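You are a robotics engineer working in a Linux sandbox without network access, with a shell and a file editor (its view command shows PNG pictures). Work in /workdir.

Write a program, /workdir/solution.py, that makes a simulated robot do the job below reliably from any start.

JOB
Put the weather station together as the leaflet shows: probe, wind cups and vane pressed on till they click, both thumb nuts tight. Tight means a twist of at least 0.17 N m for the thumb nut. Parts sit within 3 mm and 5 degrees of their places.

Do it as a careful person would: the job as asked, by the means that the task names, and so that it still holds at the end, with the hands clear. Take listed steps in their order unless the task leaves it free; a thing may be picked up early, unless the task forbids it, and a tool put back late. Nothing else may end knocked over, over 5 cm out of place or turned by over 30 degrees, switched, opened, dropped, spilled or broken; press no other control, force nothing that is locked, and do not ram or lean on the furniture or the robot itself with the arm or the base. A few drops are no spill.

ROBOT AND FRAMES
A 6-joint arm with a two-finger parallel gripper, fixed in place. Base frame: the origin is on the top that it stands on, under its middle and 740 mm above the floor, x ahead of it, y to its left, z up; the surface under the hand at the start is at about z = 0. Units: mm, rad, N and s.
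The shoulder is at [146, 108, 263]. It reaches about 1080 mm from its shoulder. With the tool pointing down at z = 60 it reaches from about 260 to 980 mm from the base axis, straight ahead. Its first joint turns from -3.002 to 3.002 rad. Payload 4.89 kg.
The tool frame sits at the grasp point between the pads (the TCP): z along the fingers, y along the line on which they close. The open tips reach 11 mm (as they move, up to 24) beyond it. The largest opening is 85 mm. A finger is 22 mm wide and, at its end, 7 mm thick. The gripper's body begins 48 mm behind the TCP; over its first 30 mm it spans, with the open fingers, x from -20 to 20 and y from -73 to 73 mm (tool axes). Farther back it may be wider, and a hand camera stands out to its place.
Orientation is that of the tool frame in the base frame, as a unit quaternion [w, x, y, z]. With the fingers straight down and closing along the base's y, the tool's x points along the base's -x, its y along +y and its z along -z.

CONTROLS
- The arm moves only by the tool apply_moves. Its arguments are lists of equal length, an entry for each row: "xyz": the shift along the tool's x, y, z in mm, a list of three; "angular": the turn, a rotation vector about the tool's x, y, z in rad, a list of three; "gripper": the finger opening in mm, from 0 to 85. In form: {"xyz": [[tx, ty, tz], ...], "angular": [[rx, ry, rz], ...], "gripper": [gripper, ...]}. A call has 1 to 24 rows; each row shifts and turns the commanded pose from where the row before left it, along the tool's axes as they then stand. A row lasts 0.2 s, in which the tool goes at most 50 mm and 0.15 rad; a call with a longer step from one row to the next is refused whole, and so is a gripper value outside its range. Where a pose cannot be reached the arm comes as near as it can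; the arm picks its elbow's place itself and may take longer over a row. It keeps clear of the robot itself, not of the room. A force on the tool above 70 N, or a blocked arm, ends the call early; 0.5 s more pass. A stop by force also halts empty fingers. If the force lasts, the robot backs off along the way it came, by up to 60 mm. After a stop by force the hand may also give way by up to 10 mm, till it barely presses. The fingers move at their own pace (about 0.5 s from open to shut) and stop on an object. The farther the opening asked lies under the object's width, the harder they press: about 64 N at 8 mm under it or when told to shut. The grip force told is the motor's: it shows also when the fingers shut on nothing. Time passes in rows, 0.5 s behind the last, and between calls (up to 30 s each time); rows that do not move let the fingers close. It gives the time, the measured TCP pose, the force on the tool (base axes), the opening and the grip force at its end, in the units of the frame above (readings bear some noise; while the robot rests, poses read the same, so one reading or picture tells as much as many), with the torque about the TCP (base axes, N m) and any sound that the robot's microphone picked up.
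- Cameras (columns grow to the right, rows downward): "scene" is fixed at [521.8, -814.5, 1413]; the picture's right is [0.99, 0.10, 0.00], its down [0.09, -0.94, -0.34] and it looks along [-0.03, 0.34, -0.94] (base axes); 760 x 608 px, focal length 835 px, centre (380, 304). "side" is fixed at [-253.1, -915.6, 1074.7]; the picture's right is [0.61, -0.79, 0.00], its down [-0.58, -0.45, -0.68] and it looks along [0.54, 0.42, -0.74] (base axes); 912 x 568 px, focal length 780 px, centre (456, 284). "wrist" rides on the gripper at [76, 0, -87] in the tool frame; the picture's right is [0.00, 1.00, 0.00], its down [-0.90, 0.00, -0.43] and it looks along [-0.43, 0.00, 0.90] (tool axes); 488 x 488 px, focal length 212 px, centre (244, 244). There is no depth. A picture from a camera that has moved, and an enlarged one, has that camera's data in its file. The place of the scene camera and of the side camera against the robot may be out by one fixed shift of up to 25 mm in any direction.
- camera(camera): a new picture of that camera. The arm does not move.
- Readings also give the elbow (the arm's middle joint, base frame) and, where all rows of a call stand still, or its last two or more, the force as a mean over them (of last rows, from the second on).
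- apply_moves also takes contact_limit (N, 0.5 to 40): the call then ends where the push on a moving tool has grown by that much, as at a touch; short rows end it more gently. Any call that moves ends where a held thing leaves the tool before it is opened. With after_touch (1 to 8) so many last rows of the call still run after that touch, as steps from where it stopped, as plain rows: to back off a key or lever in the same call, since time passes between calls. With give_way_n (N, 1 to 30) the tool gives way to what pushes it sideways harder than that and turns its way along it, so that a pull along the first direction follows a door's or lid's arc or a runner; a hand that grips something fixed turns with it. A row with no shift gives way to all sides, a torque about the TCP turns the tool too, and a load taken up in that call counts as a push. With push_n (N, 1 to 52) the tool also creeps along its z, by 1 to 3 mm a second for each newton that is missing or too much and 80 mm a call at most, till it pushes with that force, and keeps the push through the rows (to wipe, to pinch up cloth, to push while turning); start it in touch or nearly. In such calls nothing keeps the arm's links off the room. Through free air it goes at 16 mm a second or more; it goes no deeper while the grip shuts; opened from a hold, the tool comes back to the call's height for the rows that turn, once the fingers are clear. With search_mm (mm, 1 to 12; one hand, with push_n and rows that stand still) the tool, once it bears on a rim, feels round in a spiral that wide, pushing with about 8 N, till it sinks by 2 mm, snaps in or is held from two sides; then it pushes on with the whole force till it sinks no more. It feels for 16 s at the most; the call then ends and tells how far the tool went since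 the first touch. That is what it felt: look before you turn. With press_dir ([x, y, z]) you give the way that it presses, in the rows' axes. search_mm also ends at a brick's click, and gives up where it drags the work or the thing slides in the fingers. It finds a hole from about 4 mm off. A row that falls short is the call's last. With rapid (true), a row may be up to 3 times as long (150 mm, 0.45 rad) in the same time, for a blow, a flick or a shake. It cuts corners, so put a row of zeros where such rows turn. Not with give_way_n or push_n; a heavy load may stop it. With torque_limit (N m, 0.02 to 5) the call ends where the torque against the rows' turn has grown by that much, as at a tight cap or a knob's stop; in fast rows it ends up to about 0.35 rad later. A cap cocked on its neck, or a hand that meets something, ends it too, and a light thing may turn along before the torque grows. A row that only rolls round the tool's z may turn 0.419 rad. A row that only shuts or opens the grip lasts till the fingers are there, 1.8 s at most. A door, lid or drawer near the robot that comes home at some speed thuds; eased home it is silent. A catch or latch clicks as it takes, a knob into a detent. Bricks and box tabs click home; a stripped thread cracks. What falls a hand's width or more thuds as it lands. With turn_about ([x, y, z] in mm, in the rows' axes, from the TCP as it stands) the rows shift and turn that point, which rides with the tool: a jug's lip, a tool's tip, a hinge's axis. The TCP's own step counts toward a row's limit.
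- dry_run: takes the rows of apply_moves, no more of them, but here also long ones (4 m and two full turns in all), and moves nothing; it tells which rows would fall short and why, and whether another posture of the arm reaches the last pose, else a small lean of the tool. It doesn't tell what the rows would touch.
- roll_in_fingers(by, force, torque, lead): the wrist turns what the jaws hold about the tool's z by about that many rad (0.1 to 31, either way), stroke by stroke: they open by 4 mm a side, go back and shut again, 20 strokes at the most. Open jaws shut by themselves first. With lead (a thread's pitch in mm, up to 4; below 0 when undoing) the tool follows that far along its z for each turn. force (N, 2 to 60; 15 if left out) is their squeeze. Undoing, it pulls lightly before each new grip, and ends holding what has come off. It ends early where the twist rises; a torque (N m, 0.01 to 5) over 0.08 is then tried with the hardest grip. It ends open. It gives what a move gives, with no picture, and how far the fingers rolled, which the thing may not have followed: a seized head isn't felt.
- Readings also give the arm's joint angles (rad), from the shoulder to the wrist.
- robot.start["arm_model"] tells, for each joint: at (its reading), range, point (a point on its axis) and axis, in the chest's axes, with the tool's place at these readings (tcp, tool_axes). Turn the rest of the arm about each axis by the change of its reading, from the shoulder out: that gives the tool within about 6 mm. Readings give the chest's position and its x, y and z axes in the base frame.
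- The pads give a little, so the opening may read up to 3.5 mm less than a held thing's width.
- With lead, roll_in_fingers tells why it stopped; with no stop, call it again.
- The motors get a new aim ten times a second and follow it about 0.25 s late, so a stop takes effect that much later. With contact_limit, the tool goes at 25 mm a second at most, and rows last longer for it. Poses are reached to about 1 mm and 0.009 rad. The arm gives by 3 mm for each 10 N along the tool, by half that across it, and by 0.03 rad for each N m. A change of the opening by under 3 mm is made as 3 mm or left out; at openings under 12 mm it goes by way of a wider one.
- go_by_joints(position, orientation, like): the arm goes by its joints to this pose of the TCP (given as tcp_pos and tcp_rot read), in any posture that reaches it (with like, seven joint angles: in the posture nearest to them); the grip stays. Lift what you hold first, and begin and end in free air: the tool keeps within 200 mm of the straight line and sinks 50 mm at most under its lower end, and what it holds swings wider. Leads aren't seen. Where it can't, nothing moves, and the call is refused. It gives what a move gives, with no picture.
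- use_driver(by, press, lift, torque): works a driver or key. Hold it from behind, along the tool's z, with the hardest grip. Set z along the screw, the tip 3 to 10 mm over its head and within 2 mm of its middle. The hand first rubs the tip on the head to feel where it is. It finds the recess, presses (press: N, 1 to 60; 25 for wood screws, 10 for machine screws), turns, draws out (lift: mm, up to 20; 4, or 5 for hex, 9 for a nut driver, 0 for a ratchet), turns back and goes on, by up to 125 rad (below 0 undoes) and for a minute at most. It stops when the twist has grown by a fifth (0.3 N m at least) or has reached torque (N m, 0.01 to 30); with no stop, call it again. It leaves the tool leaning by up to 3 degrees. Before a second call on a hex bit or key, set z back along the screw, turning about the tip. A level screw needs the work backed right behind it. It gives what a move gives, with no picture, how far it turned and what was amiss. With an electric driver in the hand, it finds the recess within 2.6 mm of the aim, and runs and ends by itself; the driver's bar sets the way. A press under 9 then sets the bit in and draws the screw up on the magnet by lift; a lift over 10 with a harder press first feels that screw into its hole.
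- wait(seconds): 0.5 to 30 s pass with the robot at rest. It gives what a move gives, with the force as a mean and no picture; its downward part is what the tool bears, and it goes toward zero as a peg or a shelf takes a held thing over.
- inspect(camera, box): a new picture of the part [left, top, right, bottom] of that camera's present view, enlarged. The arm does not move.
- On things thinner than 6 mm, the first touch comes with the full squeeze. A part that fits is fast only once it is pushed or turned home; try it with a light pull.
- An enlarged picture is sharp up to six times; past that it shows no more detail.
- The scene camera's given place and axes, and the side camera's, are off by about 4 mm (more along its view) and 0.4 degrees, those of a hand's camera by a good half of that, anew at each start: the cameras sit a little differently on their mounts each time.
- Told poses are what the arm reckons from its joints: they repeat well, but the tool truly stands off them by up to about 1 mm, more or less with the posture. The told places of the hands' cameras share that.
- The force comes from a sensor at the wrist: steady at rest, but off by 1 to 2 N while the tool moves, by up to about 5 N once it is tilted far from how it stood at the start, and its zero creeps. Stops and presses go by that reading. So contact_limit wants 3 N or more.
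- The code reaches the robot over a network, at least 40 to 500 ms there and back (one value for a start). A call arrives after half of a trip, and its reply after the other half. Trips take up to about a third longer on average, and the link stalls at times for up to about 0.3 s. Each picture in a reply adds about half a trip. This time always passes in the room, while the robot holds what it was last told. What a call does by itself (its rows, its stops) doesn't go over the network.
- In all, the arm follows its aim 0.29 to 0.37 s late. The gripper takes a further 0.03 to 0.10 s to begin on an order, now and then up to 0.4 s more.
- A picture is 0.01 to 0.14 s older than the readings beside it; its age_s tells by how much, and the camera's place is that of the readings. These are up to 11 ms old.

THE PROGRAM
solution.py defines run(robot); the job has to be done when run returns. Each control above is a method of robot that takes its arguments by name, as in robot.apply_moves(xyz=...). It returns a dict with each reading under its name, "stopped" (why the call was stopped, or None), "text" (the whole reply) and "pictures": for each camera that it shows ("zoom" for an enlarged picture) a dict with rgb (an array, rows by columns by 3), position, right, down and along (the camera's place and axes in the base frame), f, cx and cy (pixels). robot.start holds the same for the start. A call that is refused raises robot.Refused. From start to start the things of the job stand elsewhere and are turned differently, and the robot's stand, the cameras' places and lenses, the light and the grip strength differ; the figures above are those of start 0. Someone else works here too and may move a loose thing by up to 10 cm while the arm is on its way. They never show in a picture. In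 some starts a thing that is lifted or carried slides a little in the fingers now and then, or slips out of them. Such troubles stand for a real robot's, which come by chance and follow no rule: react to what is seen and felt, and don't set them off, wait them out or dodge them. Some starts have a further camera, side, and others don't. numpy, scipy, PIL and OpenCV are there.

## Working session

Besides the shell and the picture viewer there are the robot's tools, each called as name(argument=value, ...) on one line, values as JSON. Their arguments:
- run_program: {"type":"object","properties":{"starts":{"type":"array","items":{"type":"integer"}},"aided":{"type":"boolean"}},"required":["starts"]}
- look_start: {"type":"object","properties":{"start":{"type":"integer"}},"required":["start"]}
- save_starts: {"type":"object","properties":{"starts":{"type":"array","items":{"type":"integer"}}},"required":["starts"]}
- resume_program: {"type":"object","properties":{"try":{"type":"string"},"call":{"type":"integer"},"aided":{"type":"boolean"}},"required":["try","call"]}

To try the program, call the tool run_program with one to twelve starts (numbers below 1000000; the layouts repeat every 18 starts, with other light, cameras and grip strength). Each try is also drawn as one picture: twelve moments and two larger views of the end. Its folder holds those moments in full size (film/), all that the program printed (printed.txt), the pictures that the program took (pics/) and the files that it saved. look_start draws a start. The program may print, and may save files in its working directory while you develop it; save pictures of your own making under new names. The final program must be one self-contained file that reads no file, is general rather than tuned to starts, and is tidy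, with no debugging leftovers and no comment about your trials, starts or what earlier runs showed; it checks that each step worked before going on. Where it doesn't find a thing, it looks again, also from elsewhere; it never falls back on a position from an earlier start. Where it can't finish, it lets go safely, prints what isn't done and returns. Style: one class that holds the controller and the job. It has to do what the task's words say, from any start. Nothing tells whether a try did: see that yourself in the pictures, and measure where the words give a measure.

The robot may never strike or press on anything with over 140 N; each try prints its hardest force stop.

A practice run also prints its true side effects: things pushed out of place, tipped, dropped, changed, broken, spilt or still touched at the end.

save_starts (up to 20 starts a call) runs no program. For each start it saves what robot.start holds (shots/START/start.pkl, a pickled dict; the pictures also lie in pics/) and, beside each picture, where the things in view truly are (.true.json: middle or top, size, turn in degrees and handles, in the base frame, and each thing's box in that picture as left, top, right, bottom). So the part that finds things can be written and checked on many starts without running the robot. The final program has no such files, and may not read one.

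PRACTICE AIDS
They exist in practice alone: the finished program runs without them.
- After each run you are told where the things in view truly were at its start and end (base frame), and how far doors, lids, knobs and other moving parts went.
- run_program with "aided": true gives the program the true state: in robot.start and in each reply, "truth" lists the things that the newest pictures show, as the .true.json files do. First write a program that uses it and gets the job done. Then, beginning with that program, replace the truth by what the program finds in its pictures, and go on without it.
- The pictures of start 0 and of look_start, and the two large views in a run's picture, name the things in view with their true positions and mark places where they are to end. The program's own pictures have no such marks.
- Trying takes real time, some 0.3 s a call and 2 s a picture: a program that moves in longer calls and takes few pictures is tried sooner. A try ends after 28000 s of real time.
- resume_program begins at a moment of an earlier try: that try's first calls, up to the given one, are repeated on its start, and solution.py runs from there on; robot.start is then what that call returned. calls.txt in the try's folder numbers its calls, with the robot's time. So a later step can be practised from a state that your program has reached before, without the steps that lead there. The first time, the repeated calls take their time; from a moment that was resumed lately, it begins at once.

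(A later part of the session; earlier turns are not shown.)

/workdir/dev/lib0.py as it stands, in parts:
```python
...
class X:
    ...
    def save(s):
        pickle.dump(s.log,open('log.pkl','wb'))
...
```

```bash
cd /workdir; cat dev/src/20_parts.py; cat dev/hooks.py dev/e6.py dev/mk.sh
```

```text
# ---------------------------------------------------------------- the parts
# Each has its origin in the middle of its underside and z upward as it is fitted.
# The station's origin lies on the table under the probe's socket, with x toward the vane's post.

ROD_Y, ROD_TOP, DECK, PLATE_HEIGHT, POST_TOP, PIN_TOP = 32, 131.5, 56, 16, 95, 107
SPEED_X, RAIN_X, VANE_X, BEAM_WIDTH = -110, 85, 195, 43.8


def station_shape():
    shape = [solid((0, 10), 2, "dark", (127, 48), (42.5, 0, 0)),
             solid((29, 50), 3, "white", (174.4, 18.9), (42.5, 0, 0), low=0, top=1),
             solid((50, DECK), 6.4, "white", (12.65, 35.6), top=1),
             solid((DECK, 66), 8.9, "dark", low=-1, top=-1, side=-1),
             solid((50, 63.9), 29.1, "white", at=X * RAIN_X, top=0),
             solid((63.9, 74), 24.5, "white", at=X * RAIN_X),
             solid((74, 76), (24.5, 22.5), "white", at=X * RAIN_X),
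             solid(76, 11.9, "dark", at=X * RAIN_X, top=-1)]
    for y in (-ROD_Y, ROD_Y):
        shape += [solid((DECK, ROD_TOP - 1), 2.95, at=Y * y, side=0),
                  solid((ROD_TOP - 1, ROD_TOP), (2.95, 2), at=Y * y, top=0)]
    for x, radius in ((SPEED_X, 3), (VANE_X, 4.5)):
        shape += [solid((50, POST_TOP), (14, 10.05), "white", at=X * x, top=0, side=0),
                  solid((POST_TOP, PIN_TOP - 1), radius, at=X * x, side=0),
                  solid((PIN_TOP - 1, PIN_TOP), (radius, radius - 1.05), at=X * x, top=0)]
    return shape


def plate_shape(*middle):
    return [solid((0, 9), 14.8, "white", (12.25, 35.25), low=1, top=1),
            solid((9, PLATE_HEIGHT), (14.8, 6.8), "white", (12.25, 35.25)), *middle,
            *(solid(PLATE_HEIGHT, 3.6, at=Y * y, top=-1) for y in (-ROD_Y, ROD_Y))]


def hub_shape(colour):
    return [solid((0, 12.4), 14.95, colour, low=0, top=0, side=0), solid((12.4, 47), 11, colour, side=0),
            solid((47, 50), (11, 8), colour, top=0, side=0)]


def wheel_shape():
    steps = np.radians([0, 22.5, 45, 67.5, 89])
    arm = [solid(16.9 * np.sin(pair), 16.9 * np.cos(pair), "black", at=(50, 2, 19), turn=X * PI / 2,
                 low=0 if pair[0] == 0 else None, side=0) for pair in zip(steps, steps[1:])]
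    arm.append(solid((16, 22), 0, "black", (12, 2), X * 22))
    return hub_shape("black") + [body for k in range(3) for body in placed(spin(Z, k * 2 * PI / 3), arm)]


def vane_shape():
    boom = [solid((-44, 32), 0, "red", (3, 3)), solid((-60, -44), 5.45, top=0, side=0), solid((-74.5, -60), (.3, 5.45), side=0)]
    fin = [solid((-1, 1), 0, "red", (4.3, (high - low) / 2), (x, 0, (high + low) / 2), X * PI / 2)
           for x, low, high in ((35, 17.4, 27.6), (43.5, 13.8, 33), (52, 10.2, 38.4), (60.5, 7, 43), (69, 6.6, 43.4))]
    rim_line = [(x, 0, z) for x, z in ((32, 19.2), (60.2, 7), (72.9, 7), (72.9, 43), (60.3, 43), (32, 25.1))]
    fin += [bar(start, end, 1, colour="red", side=0) for start, end in zip(rim_line, rim_line[1:])]
    return hub_shape("red") + placed(pose(Z * 22, Y * PI / 2), boom) + fin


def part(shape, colour, rests, period, falls=(), **grip):
    """`rests` are the poses in which it lies on the table, `falls` further ones in which it may land.

    It looks the same after a turn by `period`.
    The fingers take it where it is `width` thick, at the height `pinch`, with their tips `bite` beyond.
    """
    hulls = np.array([corners(body) for body in shape])
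    points = np.vstack([carry(body.frame, rim(body, end, 18)[0]) for body in shape for end in (0, 1)])
    points = points[np.unique((points / 5).round(), axis=0, return_index=True)[1]]
    middle = (hulls.min((0, 1)) + hulls.max((0, 1))) / 2 * (1 if period == 2 * PI else Z)
    return SimpleNamespace(shape=shape, colour=colour, rests=rests, falls=list(falls), period=period, hulls=hulls,
                           points=points, middle=middle, radius=norm(hulls - middle).max(), top=hulls[..., 2].max(), **grip)


def on_side(radius):
    return pose(Z * radius, X * PI / 2)


def overturned(height):
    return pose(Z * height, X * PI)


UPRIGHT = [np.eye(4)]
BOARD = pose((0, -20, 132), X * 1.05)
PARTS = {
    "station": part(station_shape(), "white", UPRIGHT, 2 * PI),
    "leaflet": part(placed(BOARD, [solid((-3, 0), 0, "paper", (211, 152), top=0)]) + [solid((0, 2), 0, None, (208, 92))],
                    "paper", UPRIGHT, 2 * PI),
    "holder": part([solid((0, 9), 2, "orange", (26.5, 26.5)), solid((9, 23), 12, "orange", top=0, side=0),
                    solid(23, 5.25, top=-1)], "orange", UPRIGHT, PI / 2),
    "probe": part([solid((0, 1.4), (3.1, 4.3), low=0, side=0), solid((1.4, 9), 4.3, side=0),
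                   solid((9, 29), 7.5, "orange", low=0, top=0, side=0), solid((29, 43), 7, "steel", side=0),
                   solid((43, 46), (7, 5), "steel", top=0, side=0)],
                  "orange", [on_side(7.5)], 0, width=15, pinch=23, bite=11),
    "plate": part(plate_shape(solid(PLATE_HEIGHT, 0, "collar", (16, 17)), solid(PLATE_HEIGHT, 12.1, "bore", top=-1)),
                  "white", UPRIGHT, PI, [overturned(16)], width=54, pinch=7, bite=5.5),
    "lid": part(plate_shape(solid((PLATE_HEIGHT, 17.1), 0, "cell", (15.95, 16.95), top=-1)), "white", UPRIGHT, PI,
                [overturned(17.1)], width=54, pinch=7, bite=5.5),
    "nut": part([solid((0, 4), 7, "brass"), solid((4, 14), 12.3, "brass", low=0, top=0, side=0), solid(14, 3.3, top=0)],
                "brass", UPRIGHT, 0, [on_side(12.3), overturned(14)], width=24.6, pinch=9, bite=5.5),
    "funnel": part([solid((0, 60), 28.95, "black", low=0, top=0, side=0), solid(60, 24.9, "black", top=0)],
                   "black", UPRIGHT, 0, [on_side(29)], width=58, pinch=46, bite=14),
    "wheel": part(wheel_shape(), "black", UPRIGHT, 2 * PI / 3, width=22, pinch=40, bite=11),
    "vane": part(vane_shape(), "red", [pose(Z * 16.8, X * 1.698) @ spin(Z, turn) for turn in (-.145, PI + .145)],
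                 2 * PI, UPRIGHT, width=22, pinch=43, bite=10),
}
LOOSE = [kind for kind in PARTS if kind not in ("station", "leaflet")]


def step(name, kind, at, entry, rest=0., fastening=None):
    """A part's seat on the station. It first meets the station at the height `entry`, and when merely
    set on it rests `rest` above its seat, to be fastened there by a "click" or a "thread"."""
    return SimpleNamespace(name=name, kind=kind, seat=pose(at), rise=entry - at[2], rest=rest, fastening=fastening)


STEPS = [step("probe", "probe", (0, 0, 57), 66, 5, "click"),
         *(step(f"louver plate {k + 1}", "plate", (0, 0, DECK + k * PLATE_HEIGHT), ROD_TOP) for k in range(3)),
         step("solar lid", "lid", (0, 0, DECK + 3 * PLATE_HEIGHT), ROD_TOP),
         *(step(f"thumb nut {k + 1}", "nut", (0, y, DECK + 4 * PLATE_HEIGHT), ROD_TOP, 5.7, "thread")
           for k, y in enumerate((-ROD_Y, ROD_Y))),
         step("rain funnel", "funnel", (RAIN_X, 0, 64), 76),
         step("wind cups", "wheel", (SPEED_X, 0, POST_TOP), PIN_TOP, 1.6, "click"),
         step("wind vane", "vane", (VANE_X, 0, POST_TOP), PIN_TOP, 1.6, "click")]


def thing_at(kind, frame, score=1.):
    return SimpleNamespace(kind=kind, frame=frame, score=score)


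def middle_of(thing):
    return carry(thing.frame, PARTS[thing.kind].middle)


def shape_of(*things):
    return [body for thing in things for body in placed(thing.frame, PARTS[thing.kind].shape)]


# ================= dev hooks
import pickle, time, os
np.set_printoptions(suppress=True)
_fit=fit_edges; _N=[0]; _LOG=[]
def fit_edges(views,solids,locate,spread,slack):
    v,share=_fit(views,solids,locate,spread,slack)
    import inspect as _i
    who=_i.stack()[1].function
    for view in views[:4]:
        frame,cam=locate(v,view); w=SimpleNamespace(**{**vars(view),'frame':cam})
        im=view.rgb.copy(); s=visible_edges(w,solids,frame); m=match_edges(w,solids,frame,.5)
        for p,q,wt,sc in zip(s.pixels,m.pixels,m.weight,m.scale):
            ok=wt>.1 and norm(p-q)/sc<max(.3,1/sc)
            cv2.circle(im,tuple((p*8).astype(int)),10,(0,255,0) if ok else (255,0,255),-1,cv2.LINE_AA,3)
        cv2.putText(im,f'{_N[0]} {who} {share:.2f}',(4,16),0,.55,(255,255,0),2)
        cv2.imwrite(f'fit{_N[0]:03d}.jpg',im[...,::-1]); _N[0]+=1
    log(f'  fit{_N[0]-1} {who} {share:.2f}',np.round(v[:3],2),np.round(v[3:6],3),np.round(v[6:],3) if len(v)>6 else '')
    return v,share
def log(*a):
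    with open('log.txt','a') as f: print(*a,file=f)
class Spy:
    def __init__(s,r): s._r=r; s.start=r.start; s.Refused=r.Refused; s.n=0; s.last=r.start
    def __getattr__(s,name):
        f=getattr(s._r,name)
        def g(**k):
            r=f(**k); s.n+=1; s.last=r
            if name not in('camera','inspect'):
                o={a:b for a,b in k.items() if a not in('xyz','angular','gripper')}
                if r.get('stopped') or 'heard' in r or name!='apply_moves':
                    log(f"  #{s.n} t{r.get('t')} {name} {o} z{r.get('tcp_pos')} F{r.get('ft_force')} T{r.get('torque')} w{r.get('gripper_width')} stop={str(r.get('stopped')).replace('the force on the tool changed by as much as was asked','TOUCH').split(';')[0]}",{a:b for a,b in r.items() if a not in KNOWN and not a.startswith('stopped')})
            return r
        return g
KNOWN={'t','tcp_pos','tcp_rot','ft_force','torque','gripper_width','gripper_force','joint angles','elbow',"joints allow a turn about the tool's z of",'stopped','text','pictures','truth','chest position','chest axes'}
def truths(A,kind):
    T=A.robot.last.get('truth') or []
    if isinstance(T,dict): T=T['things']
    return [(t['centre'],t['yaw'],t['tilt']) for t in T if t['name'].split()[-1]==kind]
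def keep(A,name):
    A.ncall=A.robot.n; d={k:v for k,v in vars(A).items() if k!='robot' and not callable(v)}
    pickle.dump(d,open(f'state_{name}.pkl','wb')); log('STATE',name,'call',A.robot.n)
def begin(robot):
    if 'scene' in robot.start.get('pictures',{}) and robot.start.get('t',1)==0: return Assembler(Spy(robot)),None
    run_,name=open('/workdir/dev/resume.txt').read().split()
    A=Assembler.__new__(Assembler); vars(A).update(pickle.load(open(f'/workdir/runs/{run_}/state_{name}.pkl','rb'))); A.robot=Spy(robot); A.robot.n=A.ncall if hasattr(A,'ncall') else 0
    return A,name


# full job with logging; FAST skips the run-down of the nuts
FAST=True
def _wrap(name):
    f=getattr(Assembler,name)
    def g(self,*a,**k):
        t0=time.time()
        if name=='fit': keep(self,f's{self.done}')
        log(f'>{name}',*[getattr(x,'name',getattr(x,'kind',x if isinstance(x,str) else '')) for x in a],f'#{self.robot.n}')
        try: r=f(self,*a,**k)
        except Exception as e:
            log(f'!{name}',repr(e)[:200],'tcp',self.tool[:3,3].round(),'F',self.force); raise
        if name=='check_part': log('  seen',(inverse(self.station.frame)@r.frame)[:3,3].round(1),np.degrees(yaw_of(self.fitted[-1].frame)).round(1),'fast',self.fitted[-1].fast)
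        if name=='find': log('  at',middle_of(r).round(),'r',norm((middle_of(r)-SHOULDER)[:2]).round())
        if name=='pick': log('  width',self.width,'lean',np.degrees(PI-lean_of(self.tool)).round())
        if name=='set_on': log('  height',(inverse(self.station.frame@a[1])@self.held_thing().frame)[:3,3].round(1))
        if name=='feel_top': log('  top',round(r,2))
        if name=='check_leaflet' and self.leaflet: log('  leaflet',self.leaflet.frame[:2,3].round(1),np.degrees(yaw_of(self.leaflet.frame)).round(1))
        if name=='prepare': log('  station',self.station.frame[:3,3].round(1),np.degrees(yaw_of(self.station.frame)).round(2),[(t.kind,middle_of(t)[:2].round().tolist(),round(float(t.score),2)) for t in self.things+[self.leaflet] if t])
        if name in('fit','prepare'): log(f'  real {time.time()-t0:.0f}')
        return r
    setattr(Assembler,name,g)
for _n in 'prepare fit find pick put_down set_on check_station press check_part press_home feel_top tighten recover survey drag uncover calibrate check_leaflet clear_shoulder slide put_leaflet_back'.split():
    if hasattr(Assembler,_n): _wrap(_n)
def run(robot):
    A,at=begin(robot)
    if FAST:
        for i,s in enumerate(STEPS):
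            if s.kind=='nut': STEPS[i]=altered(s,fastening=None,seat=raised(s.seat,s.rest),rest=0,rise=s.rise-s.rest)
    if at: A.prepare=lambda:None
    try: A.work()
    except Exception:
        import traceback; log(traceback.format_exc()[-900:]); print('CRASH')
#!/bin/sh
cd /workdir; cat dev/src/*.py $* > solution.py; python3 -m py_compile solution.py
```

```bash
cd /workdir; cat dev/src/10_geom.py dev/src/25_arm.py; ls -d */ ; ls -d */*031* 2>/dev/null
```

```text
"""Assembles the weather station: probe, louver plates, lid, thumb nuts, funnel, cups and vane.

Parts are found by colour and outline, measured by fitting their edges in enlarged pictures of
the hand camera, measured again in the fingers, and set in place by touch.
Lengths are in mm, angles in rad, forces in N; poses are 4 x 4 matrices.
"""
from contextlib import suppress
from functools import lru_cache
from itertools import islice, product
from types import SimpleNamespace

import cv2
import numpy as np
from scipy.spatial.distance import cdist
from scipy.spatial.transform import Rotation

PI = np.pi
X, Y, Z = np.eye(3)
COMPASS = np.array([(np.cos(angle), np.sin(angle), 0) for angle in (np.arange(16) + .5) * PI / 8])


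def altered(record, **changes):
    return SimpleNamespace(**{**vars(record), **changes})


# ---------------------------------------------------------------- poses

def pose(at=(0, 0, 0), turn=(0, 0, 0)):
    """The pose with this place and this rotation vector."""
    out = np.eye(4)
    out[:3, :3] = cv2.Rodrigues(np.array(turn, float))[0]
    out[:3, 3] = at
    return out


def spin(axis, angle):
    return pose(turn=axis * angle)


def inverse(frame):
    out = np.eye(4)
    out[:3, :3] = frame[:3, :3].T
    out[:3, 3] = -frame[:3, :3].T @ frame[:3, 3]
    return out


def carry(frame, points):
    return np.asarray(points, float) @ frame[:3, :3].T + frame[:3, 3]


def turn_of(frame):
    return Rotation.from_matrix(frame[:3, :3]).as_rotvec()


def yaw_of(frame):
    return np.arctan2(frame[1, 0], frame[0, 0])


def lean_of(frame):
    """The angle between a frame's z and the vertical."""
    return np.arccos(np.clip(frame[2, 2], -1, 1))


def wrap(angle, period=2 * PI):
    return (angle + period / 2) % period - period / 2


def norm(vector):
    return np.linalg.norm(vector, axis=-1)


def unit(vector):
    return vector / np.maximum(norm(vector), 1e-9)[..., None]


def apart(a, b):
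    return norm(a[:3, 3] - b[:3, 3])


def raised(frame, height):
    return pose(Z * height) @ frame


def backed(tool, distance):
    return tool @ pose(Z * -distance)


def nudged(frame, pivot, values):
    """The frame shifted by values[:3] and turned by values[3:], along and about the axes of `pivot`."""
    return pivot @ pose(values[:3], values[3:6]) @ inverse(pivot) @ frame


def by_pose(function):
    """Wraps a function of a pose so that it is worked out only once for each pose."""
    known = {}

    def lookup(frame):
        key = (frame.round(2) + 0.).tobytes()
        if key not in known:
            known[key] = function(frame)
        return known[key]

    return lookup


def between(a, b, share):
    out = a @ pose(turn=share * turn_of(inverse(a) @ b))
    out[:3, 3] = a[:3, 3] + share * (b[:3, 3] - a[:3, 3])
    return out


# ---------------------------------------------------------------- shapes

def solid(z, r, colour=None, half=(0, 0), at=(0, 0, 0), turn=(0, 0, 0), low=None, top=None, side=None):
    """A cone, cylinder or rounded box: the rectangle `half`, widened by r, between the heights z.

    low, top and side mark its lower rim, upper rim and flanks as edges to be looked for:
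    -1 darker inside than outside, 1 lighter inside, 0 any change of colour.
    """
    z, r, frame = np.broadcast_to(z, 2).astype(float), np.broadcast_to(r, 2).astype(float), pose(at, turn)
    return SimpleNamespace(z=z, r=r, colour=colour, half=np.array(half, float), frame=frame, low=low, top=top, side=side,
                           middle=carry(frame, Z * z.mean()), size=np.hypot(norm(half) + r.max(), np.ptp(z) / 2))


def bar(start, end, r, **looks):
    """A solid that runs from one point to another."""
    way = np.subtract(end, start, dtype=float)
    turn = unit(np.cross(Z, way)) * np.arccos(way[2] / norm(way))
    return solid((0, norm(way)), r, at=start, turn=turn, **looks)


def rim(body, end, count=48):
    """Points, tangents and outward directions round one end of a solid, in the solid's frame."""
    angle = (np.arange(count) + .5) * 2 * PI / count
    out = np.c_[np.cos(angle), np.sin(angle), 0 * angle]
    corner = np.r_[body.half, 0]
    points = np.sign(out) * corner + body.r[end] * out
    if body.half.any():
        share = np.linspace(-.95, .95, count // 3)[:, None]
        points, out = [points[1::3]], [out[1::3]]
        for way, along in ((X, Y), (-X, Y), (Y, X), (-Y, X)):
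            points.append(way * (corner + body.r[end]) + share * along * corner)
            out.append(way + 0 * share)
        points, out = np.vstack(points), np.vstack(out)
    return points + Z * body.z[end], np.cross(Z, out), out


def flanks(body, eye):
    """Points, tangents and outward directions on the two outlines of a cone seen from the eye."""
    slope = (body.r[1] - body.r[0]) / (body.z[1] - body.z[0])
    radius = body.r[0] + slope * (eye[2] - body.z[0])
    spread = np.arccos(np.clip(radius / max(norm(eye[:2]), 1e-6), -1, 1))
    share = np.tile(np.linspace(.08, .92, 10), 2)[:, None]
    angle = np.arctan2(eye[1], eye[0]) + np.repeat([spread, -spread], 10)
    out = np.c_[np.cos(angle), np.sin(angle), 0 * angle]
    points = out * (body.r[0] + share * np.ptp(body.z) * slope) + Z * (body.z[0] + share * np.ptp(body.z))
    return points, unit(Z + slope * out), out


def corners(body):
    """Points whose convex hull is the solid."""
    ends = [np.sign(COMPASS) * np.append(body.half, 0) + r * COMPASS + Z * z for z, r in zip(body.z, body.r)]
    return carry(body.frame, np.vstack(ends))


def depth_in(body, points):
    """Roughly how far points lie inside a solid; below zero they are outside."""
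    local = carry(inverse(body.frame), points)
    over = np.abs(local[..., :2]) - body.half
    across = norm(np.maximum(over, 0)) + np.minimum(over.max(-1), 0) - np.interp(local[..., 2], body.z, body.r)
    along = np.maximum(body.z[0] - local[..., 2], local[..., 2] - body.z[1])
    return -np.hypot(np.maximum(across, 0), np.maximum(along, 0)) - np.minimum(np.maximum(across, along), 0)


def placed(frame, solids):
    return [altered(body, frame=frame @ body.frame, middle=carry(frame, body.middle)) for body in solids]


def edges_of(solids, eye):
    """The marked edges as rows of point, tangent, outward direction and tone."""
    rows = []
    for body in solids:
        found = [(rim(body, end), tone) for end, tone in enumerate((body.low, body.top)) if tone is not None]
        if body.side is not None:
            found.append((flanks(body, carry(inverse(body.frame), eye)), body.side))
        turn = body.frame[:3, :3].T
        rows += [np.c_[carry(body.frame, p), t @ turn, o @ turn, np.full(len(p), tone)] for (p, t, o), tone in found]
    return np.vstack(rows)


def in_sight(points, eye, solids, margin=0.):
    """Which points no solid hides from the eye."""
    steps = np.r_[.6, 1.2, 2, 3, np.arange(4.5, 40, 2), np.arange(40, 130, 4)]
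    toward = unit(eye - points)
    rays = points[:, None] + toward[:, None] * steps[:, None]
    seen = np.ones(len(points), bool)
    for body in solids:
        if np.ptp(body.z) > 0:
            near = seen & (norm(np.cross(body.middle - points, toward)) < body.size + margin)
            if near.any():
                seen[near] = depth_in(body, rays[near]).max(1) < .05 - margin
    return seen


# ---------------------------------------------------------------- the robot

SHOULDER = np.array([60., 0, 263])
JOINT_LOW = np.array([-2.967, -1.658, .035, -1.152, -2.967, -3.054])
JOINT_HIGH = np.array([2.967, 1.955, 2.81, 4.765, 2.967, 3.054])
DOWN = spin(Y, PI)
CAMERA = pose((76, 0, -87)) @ spin(Y, -.445) @ spin(Z, PI / 2)
STAND = [solid((0, 108), 8, half=(139, 170), at=(19, -45, 0)), solid((100, 330), (80, 62), at=X * 60),
         solid((100, 1000), 50, at=(-90, -172, 0))]


def links(joints):
    """The frames of the arm's links, the tool's last."""
    upper = pose(SHOULDER, Z * joints[0]) @ spin(Y, joints[1])
    fore = upper @ pose(Z * 425, Y * joints[2])
    wrist = fore @ pose((0, 134, 392), -Y * joints[3])
    hand = wrist @ pose(X * 100, -X * (joints[4] - PI / 2))
    return upper, fore, wrist, hand, hand @ pose(Z * -242, Y * PI) @ spin(Z, joints[5])


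def joints_for(tool):
    """The joint angles that give this pose in the working posture, or None."""
    centre = tool[:3, 3] - 242 * tool[:3, 2] - SHOULDER
    if norm(centre[:2]) < 180:
        return None
    swing = np.arctan2(centre[1], centre[0]) - np.arcsin(134 / norm(centre[:2]))
    back = spin(Z, -swing)
    along, centre = carry(back, tool[:3, 2]), carry(back, centre)
    pitch = np.arctan2(-along[0], -along[2])
    ahead, up = centre[0] - 100 * np.cos(pitch), centre[2] + 100 * np.sin(pitch)
    bend = (ahead ** 2 + up ** 2 - 425 ** 2 - 392 ** 2) / (2 * 425 * 392)
    if abs(bend) > np.cos(.16):
        return None
    elbow = np.arccos(bend)
    lift = np.arctan2(ahead, up) - np.arctan2(392 * np.sin(elbow), 425 + 392 * bend)
    joints = np.array([swing, lift, elbow, lift + elbow - pitch, PI / 2 - np.arcsin(along[1]), 0])
    joints[5] = yaw_of(inverse(links(joints)[-1]) @ tool)
    return joints if (joints > JOINT_LOW + .05).all() and (joints < JOINT_HIGH - .05).all() else None


def tip_reach(opening):
    """How far the finger tips stand beyond the TCP."""
    return 24.1 - 13 * (abs(opening - 10) / 75) ** 2.3


def balls(start, end, radius, count):
    return np.c_[np.linspace(start, end, count), np.linspace(*np.broadcast_to(radius, 2), count)]


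def moved(frame, spheres):
    return np.c_[carry(frame, spheres[:, :3]), spheres[:, 3]]


def linkage(opening):
    """The half gap and the tips' height, and where a finger's knuckle and crank joints stand, in the tool frame."""
    gap, tip = opening / 2, tip_reach(opening)
    return gap, tip, np.array([0, gap + 25.7, tip - 51]), np.array([0, 56 + gap / 7, -64 - gap / 1.85])


def hand_shape(opening):
    """The fingers and the palm as solids in the tool frame: what hides things from the hand camera."""
    gap, tip, knuckle, crank = linkage(opening)
    half = [solid((tip - 38, tip), 0, half=(11, 3.8), at=Y * (gap + 3.8)),
            solid((tip - 40, tip - 9), 0, half=(7.5, 3), at=Y * (gap + 10)),
            bar((0, gap + 8, tip - 38), (0, 15, -85), 0, half=(19.5, 8)),
            bar((0, gap + 10, tip - 34), knuckle, 0, half=(14, 8)), bar(knuckle - (0, 3, -7), crank, 0, half=(14, 8))]
    return half + placed(spin(Z, PI), half) + [solid((-100, -62), 0, half=(30, 40))]


@lru_cache
def hand_balls(opening):
    """Balls (x, y, z, radius) that fill the fingers, the gripper's body and the camera, in the tool frame."""
    gap, tip, knuckle, crank = linkage(opening)
    half = [balls((x, gap + 3.5, tip - 3), (x, gap + 5, tip - 36), (3.6, 5), 8) for x in (-8, 0, 8)]
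    half += [balls((x, gap + 9, tip - 13), (x, gap + 10, tip - 34), 4.5, 5) for x in (-3, 3)]
    half += [balls((x, gap + 10, tip - 41), knuckle + X * x, 8.5, 4) for x in (-6, 6)]
    half += [balls((x, gap + 7.7, tip - 44.5), (x, 13.2, -77.5), 8, 6) for x in (-13, 0, 13)]
    half += [balls(knuckle, crank, 10.5, 5), balls(crank, (0, 25, -72), (11, 24), 3), balls((0, 10, -70), (0, 10, -70), 24, 1)]
    if opening < 20:
        half += [balls((x, 0, tip - 12), (x, 0, -60), 8, 9) for x in (-6, 6)]
    half = np.vstack(half)
    return np.vstack([half, half * (1, -1, 1, 1), balls(Z * -105, Z * -150, 45, 3),
                      balls((-40, 0, -104), (-40, 0, -84), 23, 2), balls((50, 0, -112), (50, 0, -112), 26, 1),
                      balls((82, -12, -99), (82, 12, -99), 27, 3)])


def arm_balls(joints):
    """Balls that fill the arm's links beyond the shoulder, in the base frame."""
    return np.vstack([moved(link, spheres) for link, spheres in zip(links(joints), (UPPER_ARM, FOREARM, WRIST, FLANGE))])


SHOULDER_HOUSING = balls(Y * 100, Y * 158, 60, 2)
UPPER_ARM = np.vstack([balls((0, 138, 70), (0, 138, 400), 56, 12), balls((0, 147, 425), (0, 27, 425), 61, 4)])
FOREARM = balls((0, 7, 30), (0, 7, 392), 61, 13)
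WRIST = np.vstack([balls(Y * -147, Y * -7, (61, 54), 6), balls(X * -20, X * 110, 54, 5)])
FLANGE = balls(Z * 25, Z * -70, (54, 47), 4)


def shoulder_gap(swings, solids):
    """The narrowest gap that the shoulder's housing leaves to these solids at these angles of the first joint."""
    return clearance(np.vstack([moved(pose(SHOULDER, Z * swing), SHOULDER_HOUSING) for swing in swings]), solids)


def clearance(spheres, solids):
    """The narrowest gap between these balls and these solids, up to 40 mm."""
    bounds = np.array([[*body.middle, body.size] for body in solids]).reshape(-1, 4)
    gaps, least = cdist(bounds[:, :3], spheres[:, :3]) - bounds[:, 3:] - spheres[:, 3], 40.
    for k in np.argsort(gaps.min(1)):
        near = spheres[gaps[k] < least]
        if not len(near):
            break
        least = min(least, (-depth_in(solids[k], near[:, :3]) - near[:, 3]).min())
    return least
__pycache__/
dev/
pics/
runs/
shots/
start0/
runs/031_start110
runs/031_start112
runs/031_start117
runs/031_start118
```

```bash
cd /workdir; cat runs/031_start118/log.txt | cut -c1-260 | head -90; ls runs/031_start118 runs/031_start118/pics | head -120; sed -n 45,75p runs/031_start118/calls.txt | cut -c1-300
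```

```text
>prepare #0
>clear_shoulder #1
  fit0 find_leaflet 0.84 [-0.7  -5.52  5.13] [-0.006  0.002  0.004] 
>check_leaflet #2
  leaflet [266.4 350.3] 55.0
>survey #2
  fit1 measure 0.68 [-1.22 -1.4   0.  ] [ 0.    -0.    -0.003] 
>calibrate #7
  fit5 calibrate 0.74 [ 1.61 -1.35  0.53] [ 0.    -0.     0.002] [-0.906  0.188  2.616 -0.005 -0.001  0.002]
  fit6 register_overview 0.73 [-0.46 -0.15 -6.47] [] 
  fit7 find_leaflet 0.97 [ 4.67 -1.1  -0.44] [-0.005  0.002 -0.005] 
  station [566.1 130.    0.5] 44.93 [('funnel', [658.0, 496.0], 0.84), ('nut', [760.0, 410.0], 0.79), ('holder', [361.0, -8.0], 0.78), ('vane', [878.0, 545.0], 0.77), ('lid', [295.0, -207.0], 0.73), ('plate', [459.0, -113.0], 0.66), ('wheel', [801.0, 155.0], 0
  real 61
STATE s0 call 25
>fit probe #25
>check_leaflet #25
  fit8 measure 0.86 [ 3.76 -0.08  0.  ] [ 0.     0.    -0.002] 
  leaflet [281.9 356.5] 55.2
>find probe #27
  fit9 measure 0.89 [ 0.23  0.5  -0.  ] [0.    0.    0.048] 
  at [ 230. -210.    8.] r 271.0
>pick probe  #31
  fit10 measure 0.93 [-0.18  0.09 -0.  ] [ 0.     0.    -0.006] 
  fit11 refit 1.00 [ 0.23 -0.23  0.33] [-0.    -0.002  0.001] 
  width 14.0 lean 21.0
>put_down probe #42
  #45 t107.9 apply_moves {'contact_limit': 4} z[544.2, 322.4, 32.4] F[-0.6, 0.7, 0.7] T[-0.11, -0.06, 0.04] w14.0 stop=stopped in row 1: TOUCH {}
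>find probe #47
  fit12 measure 0.91 [-1.69 -1.04 -0.  ] [-0.     0.    -0.034] 
  at [539. 328.   8.] r 581.0
>pick probe  #51
  fit13 measure 0.87 [-0.59 -0.3  -0.  ] [ 0.    -0.     0.004] 
!pick RuntimeError('the fingers did not close on the probe') tcp [512. 287.  64.] F [0.1 1.2 1.2]
>recover probe #61
  fit14 measure 0.62 [0.42 1.   0.  ] [-0.  0. -0.] 
>find probe #67
  fit15 measure 0.85 [-0.88 -1.21 -0.  ] [-0.     0.    -0.032] 
  at [539. 328.   8.] r 581.0
>pick probe  #71
  fit16 measure 0.94 [-0.1  -0.45  0.  ] [ 0. -0. -0.] 
!pick RuntimeError('the fingers did not close on the probe') tcp [506. 289.  61.] F [0.5 1.2 1.8]
>recover probe #82
  fit17 measure 0.72 [0.41 0.15 0.  ] [-0.     0.     0.001] 
>find probe #88
  fit18 measure 0.94 [-0.21 -0.6  -0.  ] [-0.     0.    -0.003] 
  at [536. 339.   8.] r 584.0
>pick probe  #92
  fit19 measure 0.84 [-0.13 -0.11  0.  ] [ 0.    -0.     0.007] 
!pick RuntimeError('the fingers did not close on the probe') tcp [503. 300.  60.] F [0.2 1.2 1.8]
>recover probe #105
  fit20 measure 0.67 [ 0.41 -0.5   0.  ] [ 0.    -0.    -0.002] 
>find probe #111
  fit21 measure 0.88 [-1.41 -0.59 -0.  ] [-0.     0.    -0.033] 
  at [536. 342.   8.] r 586.0
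>pick probe  #115
  fit22 measure 0.95 [-0.25 -0.7  -0.  ] [-0.  0.  0.] 
!pick RuntimeError('the fingers did not close on the probe') tcp [503. 302.  60.] F [0.7 1.3 1.8]
!fit RuntimeError('the probe could not be fitted') tcp [503. 302.  60.] F [0.7 1.3 1.8]
runs/031_start118:
calls.txt
film
film.png
fit000.jpg
fit001.jpg
fit002.jpg
fit003.jpg
fit004.jpg
fit005.jpg
fit006.jpg
fit007.jpg
fit008.jpg
fit009.jpg
fit010.jpg
fit011.jpg
fit012.jpg
fit013.jpg
fit014.jpg
fit015.jpg
fit016.jpg
fit017.jpg
fit018.jpg
fit019.jpg
fit020.jpg
fit021.jpg
fit022.jpg
log.txt
pics
printed.txt
solution.py
state_s0.pkl

runs/031_start118/pics:
000_scene.json
000_scene.png
000_side.json
000_side.png
000_wrist.json
000_wrist.png
002_scene.json
002_scene.png
003_scene.json
003_scene.png
006_scene.json
006_scene.png
009_wrist.json
009_wrist.png
012_zoom.json
012_zoom.png
014_zoom.json
014_zoom.png
017_zoom.json
017_zoom.png
019_zoom.json
019_zoom.png
022_zoom.json
022_zoom.png
024_zoom.json
024_zoom.png
027_zoom.json
027_zoom.png
029_zoom.json
029_zoom.png
032_zoom.json
032_zoom.png
035_wrist.json
035_wrist.png
039_wrist.json
039_wrist.png
040_zoom.json
040_zoom.png
044_zoom.json
044_zoom.png
054_zoom.json
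054_zoom.png
065_wrist.json
065_wrist.png
066_zoom.json
066_zoom.png
070_zoom.json
070_zoom.png
086_wrist.json
086_wrist.png
089_wrist.json
089_wrist.png
090_zoom.json
090_zoom.png
096_zoom.json
096_zoom.png
111_wrist.json
111_wrist.png
115_wrist.json
115_wrist.png
116_zoom.json
116_zoom.png
121_zoom.json
121_zoom.png
138_wrist.json
138_wrist.png
141_wrist.json
141_wrist.png
142_zoom.json
142_zoom.png
147_zoom.json
147_zoom.png
45 107.9 s apply_moves
46 109.7 s apply_moves
47 110.7 s apply_moves
48 113.0 s apply_moves
49 115.0 s apply_moves
50 115.2 s camera
51 117.6 s inspect
52 120.3 s apply_moves
53 125.1 s apply_moves
54 125.2 s inspect
55 126.4 s apply_moves
56 127.9 s apply_moves
57 129.1 s apply_moves
58 130.1 s apply_moves
59 132.1 s apply_moves
60 133.9 s apply_moves
61 135.1 s apply_moves
62 136.6 s apply_moves
63 138.4 s apply_moves
64 140.2 s apply_moves
65 145.4 s apply_moves
66 150.2 s apply_moves
67 150.4 s camera
68 153.9 s apply_moves
69 155.9 s apply_moves
70 156.1 s camera
71 158.6 s inspect
72 161.3 s apply_moves
73 166.9 s apply_moves
74 169.3 s apply_moves
75 169.5 s inspect
```

```bash
cd /workdir; diff <(sed -n '/^def grasps/,/^def fingertip/p' dev/src_027/50_plan.py) <(sed -n '/^def grasps/,/^def fingertip/p' dev/src/50_plan.py); diff <(sed -n '/def pick/,/def measure_held/p' dev/src_027/60_ctrl.py) <(sed -n '/def pick/,/def measure_held/p' dev/src/60_ctrl.py); for r in runs/027_*; do echo $r; grep -A12 '>pick probe' $r/log.txt | grep -E 'width|!' | head -3; done
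```

```text
6,7c6,9
<     leans = np.radians([30, 37, 44, 51, 58, 75, 90, 105, 125, 135] if lying else [6, 12, 18, 25, 32])
<     for side, lean in product(sides, [0, *leans, *-leans]):
---
>     degrees = [0, 6, 12, 18, 25, 32]
>     if lying:
>         degrees = [30, 37, 44, 51, 58, 75, 90, 105, 125, 135] if lean_of(thing.frame) < 2 else [125, 132, 139, 146, 156, 168, 180]
>     for side, lean in product(sides, np.unique(wrap(np.radians([*degrees, *np.negative(degrees)])).round(4))):
24a25
>         self.overview.bare |= cv2.dilate(outline(self.overview, thing).astype(np.uint8), np.ones((9, 9))) > 0
runs/027_start100
  width 14.4 lean 21.0
  width 14.4 lean 47.0
runs/027_start92
  width 14.9 lean 53.0
runs/027_start95
  width 14.9 lean 15.0
  width 14.9 lean 53.0
runs/027_start99
  width 14.8 lean 53.0
```

```bash
cd /workdir; cat > dev/e9.py <<'E'

def run(robot):
    r=robot.start
    print({k:v for k,v in r.items() if k not in('pictures','truth','text')})
    T=r.get('truth')
    r=robot.wait(seconds=1)
    print({k:v for k,v in r.items() if k not in('pictures','truth','text')})
    r=robot.camera(camera='wrist')
    r=robot.inspect(camera='wrist',box=[164,120,324,280])
    T=r.get('truth')
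    if isinstance(T,dict): T=T['things']
    print([t for t in T if 'probe' in t['name']])
E
dev/mk.sh dev/e9.py
```

```text
(no output)
```

resume_program(try="031_start118", call=59, aided=true)

```text
start 118: the program ran to its end; ended at 134 s after 3 calls; force stops 0; side effects: station probe is still touched; picture: runs/032_start118/film.png
truly, at the start (base frame, mm): weather station base middle [597.0, 160.0, 66.0], turned 45.0 degrees; louver plate middle [463.0, 218.0, 8.0], turned 67.0 degrees; louver plate middle [461.0, -112.0, 8.0], turned 35.0 degrees; louver plate middle [387.0, -275.0, 8.0], turned 123.0 degrees; solar lid middle [298.0, -205.0, 9.0], turned -123.0 degrees; rain funnel middle [659.0, 500.0, 30.0], turned -55.0 degrees; temperature probe middle [231.0, -211.0, 7.0], turned -171.0 degrees; thumb nut middle [673.0, -12.0, 7.0], turned 174.0 degrees; thumb nut middle [761.0, 411.0, 7.0], turned 23.0 degrees; wind cup wheel middle [790.0, 162.0, 25.0], turned 146.0 degrees; wind vane middle [879.0, 546.0, 14.0], turned -58.0 degrees; probe holder middle [361.0, -7.0, 12.0], turned 45.0 degrees
truly, at the end (base frame, mm): weather station base middle [597.0, 160.0, 66.0], turned 45.0 degrees; louver plate middle [463.0, 218.0, 8.0], turned 67.0 degrees; louver plate middle [461.0, -112.0, 8.0], turned 35.0 degrees; louver plate middle [387.0, -275.0, 8.0], turned 123.0 degrees; solar lid middle [298.0, -205.0, 9.0], turned -123.0 degrees; rain funnel middle [659.0, 500.0, 30.0], turned -55.0 degrees; temperature probe middle [539.0, 330.0, 7.0], turned -75.0 degrees; thumb nut middle [673.0, -12.0, 7.0], turned 174.0 degrees; thumb nut middle [761.0, 411.0, 7.0], turned 23.0 degrees; wind cup wheel middle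 [790.0, 162.0, 25.0], turned 146.0 degrees; wind vane middle [879.0, 546.0, 14.0], turned -58.0 degrees; weather station leaflet middle [280.0, 358.0, 133.0], turned 55.0 degrees; probe holder middle [361.0, -7.0, 12.0], turned 45.0 degrees
{'stopped': None, 't': 132.1, 'tcp_pos': [534.5, 311.8, 34.0], 'tcp_rot': [0.287, -0.032, 0.915, 0.283], 'ft_force': [-0.2, 0.4, 3.0], 'mean force': [-0.14, 0.7, 2.91], 'torque': [-0.12, 0.05, -0.05], 'gripper_width': 7.2, 'gripper_force': 0.1, 'joint angles': [0.133, 0.915, 0.0, 2.33, 3.95, 1.087, 0.243], 'elbow': [393.0, 51.1, 522.9], "joints allow a turn about the tool's z of": [2.793, -3.316], 'chest position': [-0.1, 0.0, 263.0], 'chest axes': [[1.0, 0.0, 0.0], [0.0, 1.0, 0.0], [0.0, 0.0, 1.0]], 'arm_model': {'at': [-0.06528, -0.01396, 0.0, 1.79088, 1.77657, 1.57149, -0.06405], 'range': [[-2.96706, 2.96706], [-1.65806, 1.95477], [0.0, 0.0], [0.03491, 2.86234], [-1.15192, 4.76475], [-2.96706, 2.96706], [-3.05433, 3.05433]], 'point': [[60.0, 0.0, 0.0], [69.0, 137.7, 0.0], [69.0, 137.7, 0.0], [54.6, 7.4, 425.0], [437.4, -17.6, 344.8], [445.7, 109.1, 344.8], [545.5, 102.5, 244.7]], 'axis': [[0.0, 0.0, 1.0], [0.0652, 0.9979, 0.0], [0.0, 0.0, 0.0], [0.0652, 0.9979, 0.0], [-0.0652, -0.9979, 0.0], [-0.9979, 0.0652, 0.0003], [-0.0004, -0.0006, -1.0]], 'slides': [False, False, False, False, False, False, False], 'tcp': [545.4, 102.4, 102.7], 'tool_axes': [[-1.0, 0.0012, 0.0004], [0.0012, 1.0, -0.0006], [-0.0004, -0.0006, -1.0]]}}
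{'stopped': None, 't': 133.8, 'tcp_pos': [534.4, 311.7, 34.0], 'tcp_rot': [0.287, -0.032, 0.915, 0.283], 'ft_force': [-0.3, 0.7, 3.1], 'mean force': [-0.21, 0.58, 3.11], 'torque': [-0.14, 0.07, -0.07], 'gripper_width': 7.2, 'gripper_force': 0.7, 'joint angles': [0.133, 0.915, 0.0, 2.33, 3.948, 1.087, 0.243], 'elbow': [393.0, 51.1, 522.9], 'chest position': [-0.1, 0.0, 263.0], 'chest axes': [[1.0, 0.0, 0.0], [0.0, 1.0, 0.0], [0.0, 0.0, 1.0]]}
[{'name': 'temperature probe', 'centre': [539.0, 330.0, 7.0], 'size': [15.0, 15.0, 46.0], 'yaw': -75.0, 'tilt': 90, 'foot_top_z': [-2.0, 17.0]}, {'name': 'probe holder', 'centre': [361.0, -7.0, 12.0], 'size': [56.0, 56.0, 23.0], 'yaw': 45.0, 'tilt': 0, 'foot_top_z': [0.0, 23.0]}]
```

```bash
cd /workdir; ls runs/032_start118/pics; python3 - <<'E'
from PIL import Image
import glob
fs=sorted(glob.glob('runs/032_start118/pics/*png'))[-2:]+['runs/031_start118/fit013.jpg']
ims=[Image.open(f).convert('RGB').resize((488,488)) for f in fs]
o=Image.new('RGB',(488*3,488))
for i,m in enumerate(ims): o.paste(m,(488*i,0))
o.save('dev/view/a.png')
E
```

```text
079_wrist.json
079_wrist.png
080_zoom.json
080_zoom.png
```

View /workdir/dev/view/a.png

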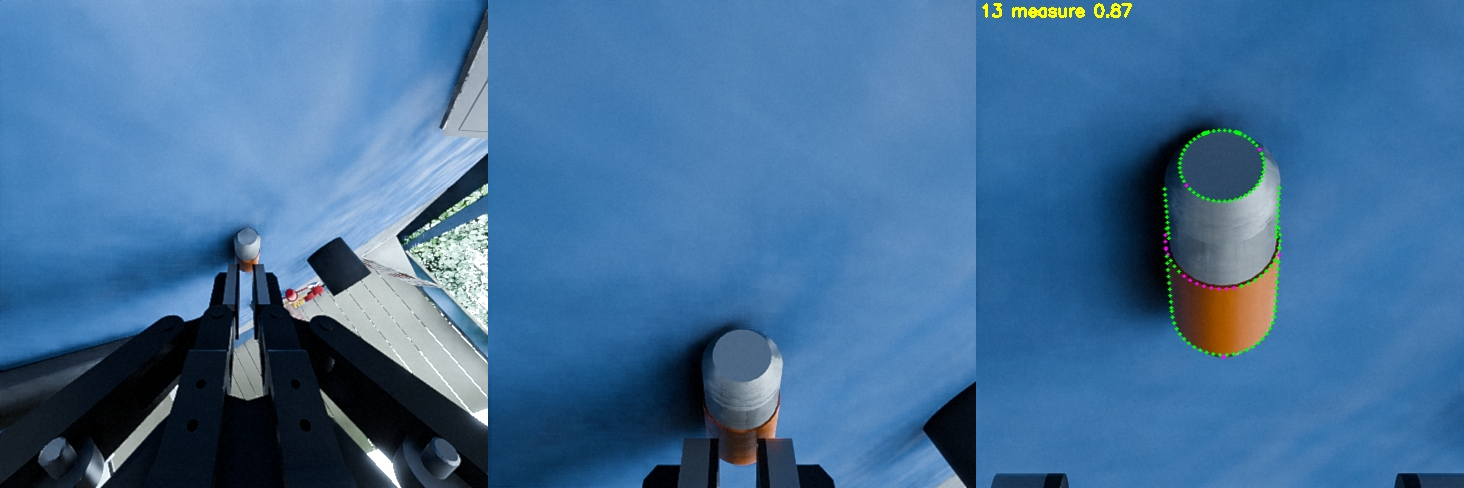

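```bash
cd /workdir; grep -n -B12 -A14 '!press' runs/031_start110/log.txt | cut -c1-330 | head -60; echo; cat runs/031_start117/log.txt | cut -c1-420 | head -90
```

```text
34-  fit18 refit 0.25 [-0. -0. -0.] [ 0. -0. -0.] 
35-  #63 t123.2 apply_moves {'contact_limit': 7} z[618.2, 139.2, 93.7] F[1.7, 0.0, -3.0] T[-0.08, 0.16, 0.04] w14.8 stop=stopped in row 1: TOUCH {}
36-  height [-0.2  0.2  5.3]
37->press  #63
38->check_part #72
39-  fit19 measure 0.83 [ 0.06 -0.26  0.  ] [-0.  0. -0.] 
40-  seen [ 0.1  0.2 62. ] -90.0 fast False
41->press_home probe #74
42->feel_top probe  #74
43-  #78 t145.6 apply_moves {'contact_limit': 3} z[631.6, 151.1, 131.4] F[0.6, -0.3, 1.3] T[0.05, 0.02, 0.01] w0.0 stop=stopped in row 1: TOUCH {}
44->press  #78
45-  #84 t152.6 apply_moves {} z[632.4, 150.9, 127.3] F[-0.2, 0.5, 0.9] T[-0.01, 0.07, 0.0] w0.0 stop=stopped in row 2: the force on the tool passed its limit at 70 N (the readings are from after the stop) {'heard': 'snap', 'stops so far': '1, the hardest at 70 N'}
46:!press RuntimeError('stopped in row 2: the force on the tool passed its limit at 70 N (the readings are from after the stop); the commanded pose is now the measured one') tcp [632. 151. 127.] F [-0.2  0.5  0.9]
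47-!feel_top RuntimeError('stopped in row 2: the force on the tool passed its limit at 70 N (the readings are from after the stop); the commanded pose is now the measured one') tcp [632. 151. 127.] F [-0.2  0.5  0.9]
48:!press_home RuntimeError('stopped in row 2: the force on the tool passed its limit at 70 N (the readings are from after the stop); the commanded pose is now the measured one') tcp [632. 151. 127.] F [-0.2  0.5  0.9]
49->recover probe #84
50-  fit20 measure 0.62 [-0.13  0.25  0.  ] [ 0.     0.    -0.001] 
51->check_part #90
52-  fit21 measure 0.82 [-0.33 -0.05 -0.  ] [-0.    -0.    -0.002] 
53-  seen [ 0.3 -0.2 62. ] -90.1 fast False
54->press_home probe #92
55->feel_top probe  #92
56-  #100 t177.2 apply_moves {'contact_limit': 3} z[631.6, 151.0, 127.4] F[0.8, -0.2, 1.0] T[0.01, 0.06, 0.0] w0.0 stop=stopped in row 1: TOUCH {'stops so far': '1, the hardest at 70 N'}
57->press  #100
58-  top 0.26
59->feel_top probe #113
60-  #116 t196.2 apply_moves {'contact_limit': 3} z[631.5, 151.3, 127.5] F[0.0, -0.2, 1.6] T[0.02, 0.01, 0.01] w0.0 stop=stopped in row 1: TOUCH {'stops so far': '1, the hardest at 70 N'}
61->press  #116
62-  top 0.48

>prepare #0
>clear_shoulder #1
  fit0 find_leaflet 0.76 [ 3.26  5.54 -0.92] [-0.    -0.    -0.022] 
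>check_leaflet #2
  fit1 measure 0.76 [ 0.35 -2.53 -0.  ] [-0.    -0.    -0.009] 
  leaflet [277.  297.5] 56.0
>slide leaflet    #4
>check_leaflet #11
  fit2 measure 0.88 [-0.12  2.73  0.  ] [-0.    -0.    -0.008] 
  leaflet [315.1 359.6] 56.1
>survey #13
  fit3 measure 0.53 [ 0.89  0.88 -0.  ] [-0.     0.    -0.011] 
>calibrate #19
  fit7 calibrate 0.68 [-0.32 -0.18  0.75] [ 0.    -0.    -0.004] [-0.493  1.303 -5.046 -0.002 -0.001  0.002]
  fit8 register_overview 0.66 [ -4.62   3.22 -17.47] [] 
  station [480.3  48.7   0.7] 44.14 [('funnel', [522.0, 279.0], 0.8), ('holder', [318.0, -84.0], 0.77), ('vane', [756.0, 412.0], 0.75), ('nut', [283.0, -221.0], 0.74), ('lid', [220.0, -268.0], 0.73), ('wheel', [876.0, 324.0], 0.68), ('plate', [483.0, -114.0], 0.67), ('plate', [195.0, -57.0], 0.66), ('plate', [177.0, -402.0], 0.64), ('nut', [368.0, 121.0], 0.63), ('leaflet', [317.0, 359.0], 0.88)]
  real 77
STATE s0 call 38
>fit probe #38
>find probe #38
>survey #38
  fit9 measure 0.34 [1.39 0.16 0.  ] [-0.    -0.    -0.028] 
!find RuntimeError('no loose probe is to be seen') tcp [763. 543. 190.] F [0.4 0.1 0.3]
>recover probe #69
  fit10 measure 0.62 [ 1.18 -0.12  0.  ] [ 0.    -0.    -0.003] 
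>find probe #74
  fit11 measure 0.91 [ 1.29 -3.27  0.  ] [0.    0.    0.013] 
  at [391. -43.   8.] r 334.0
>drag probe #77
>uncover probe #78
>slide station    #78
>calibrate #86
  fit15 calibrate 0.64 [-5.    0.35 -0.4 ] [ 0.    -0.    -0.009] [-0.272  1.612 -4.39   0.001 -0.002  0.003]
>find probe #104
  fit16 measure 0.86 [ 1.72 -1.86  0.  ] [-0.   -0.   -0.01] 
  at [390. -42.   8.] r 333.0
>pick probe  #108
  fit17 measure 0.94 [0.53 0.28 0.  ] [ 0.     0.    -0.007] 
!pick RuntimeError('the fingers did not close on the probe') tcp [384. -93.  60.] F [-0.3  3.5 -3.4]
>recover probe #123
  fit18 measure 0.65 [ 0.14 -0.01 -0.  ] [ 0.    -0.     0.003] 
>find probe #130
  fit19 measure 0.82 [-0.51 -0.2   0.  ] [-0.    -0.     0.056] 
  at [402. -36.   8.] r 344.0
>pick probe  #134
  fit20 measure 0.94 [ 0.35 -0.23  0.  ] [ 0.     0.    -0.017] 
!pick RuntimeError('the fingers did not close on the probe') tcp [396. -87.  59.] F [-0.3  3.1 -3.1]
>recover probe #144
  fit21 measure 0.61 [ 0.27 -0.19 -0.  ] [ 0.    -0.     0.005] 
>find probe #150
  fit22 measure 0.85 [ 0.61 -0.13  0.  ] [-0.    -0.    -0.031] 
  at [405. -34.   8.] r 347.0
>drag probe #154
>uncover probe #155
!uncover RuntimeError('the fingers cannot get at the probe') tcp [441. -36. 188.] F [-0.4  0.8  0. ]
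>recover probe #155
  fit23 measure 0.65 [ 0.06  0.01 -0.  ] [ 0.    -0.     0.004] 
>find probe #161
  fit24 measure 0.83 [ 0.12 -0.13  0.  ] [-0.   -0.   -0.03] 
  at [405. -34.   8.] r 347.0
>drag probe #165
>uncover probe #166
!uncover RuntimeError('the fingers cannot get at the probe') tcp [439. -14. 189.] F [-0.1  0.8  0.6]
>recover probe #166
  fit25 measure 0.56 [-0.75  1.06  0.  ] [ 0.    -0.     0.002] 
>find probe #172
  fit26 measure 0.80 [ 0.19 -0.07  0.  ] [-0.    -0.     0.032] 
  at [405. -34.   8.] r 347.0
>drag probe #176
>uncover probe #177
!uncover RuntimeError('the fingers cannot get at the probe') tcp [441. -53. 187.] F [-0.2  0.9  0.4]
>recover probe #177
  fit27 measure 0.61 [ 0.95 -0.54 -0.  ] [-0.     0.    -0.003] 
>find probe #183
  fit28 measure 0.87 [ 1.09 -0.49  0.  ] [-0.    -0.    -0.032] 
  at [405. -34.   8.] r 347.0
>pick probe  #187
  fit29 measure 0.86 [ 0.08 -0.08 -0.  ] [0.   0.   0.01] 
!pick RuntimeError('the fingers did not close on the probe') tcp [394. -82.  64.] F [-0.2  3.4 -2.4]
>recover probe #201
  fit30 measure 0.56 [-0.11 -1.56  0.  ] [ 0.    -0.    -0.002] 
>find probe #208
  fit31 measure 0.79 [ 0.4  -0.58  0.  ] [-0.    -0.    -0.001] 
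  at [409. -32.   8.] r 350.0
>drag probe #212
>uncover probe #213
!uncover RuntimeError('the fingers cannot get at the probe') tcp [426. -70. 188.] F [-0.2  0.6  0.9]
!fit RuntimeError('the probe could not be fitted') tcp [426. -70. 188.] F [-0.2  0.6  0.9]
>put_leaflet_back #214
>check_leaflet #214
```

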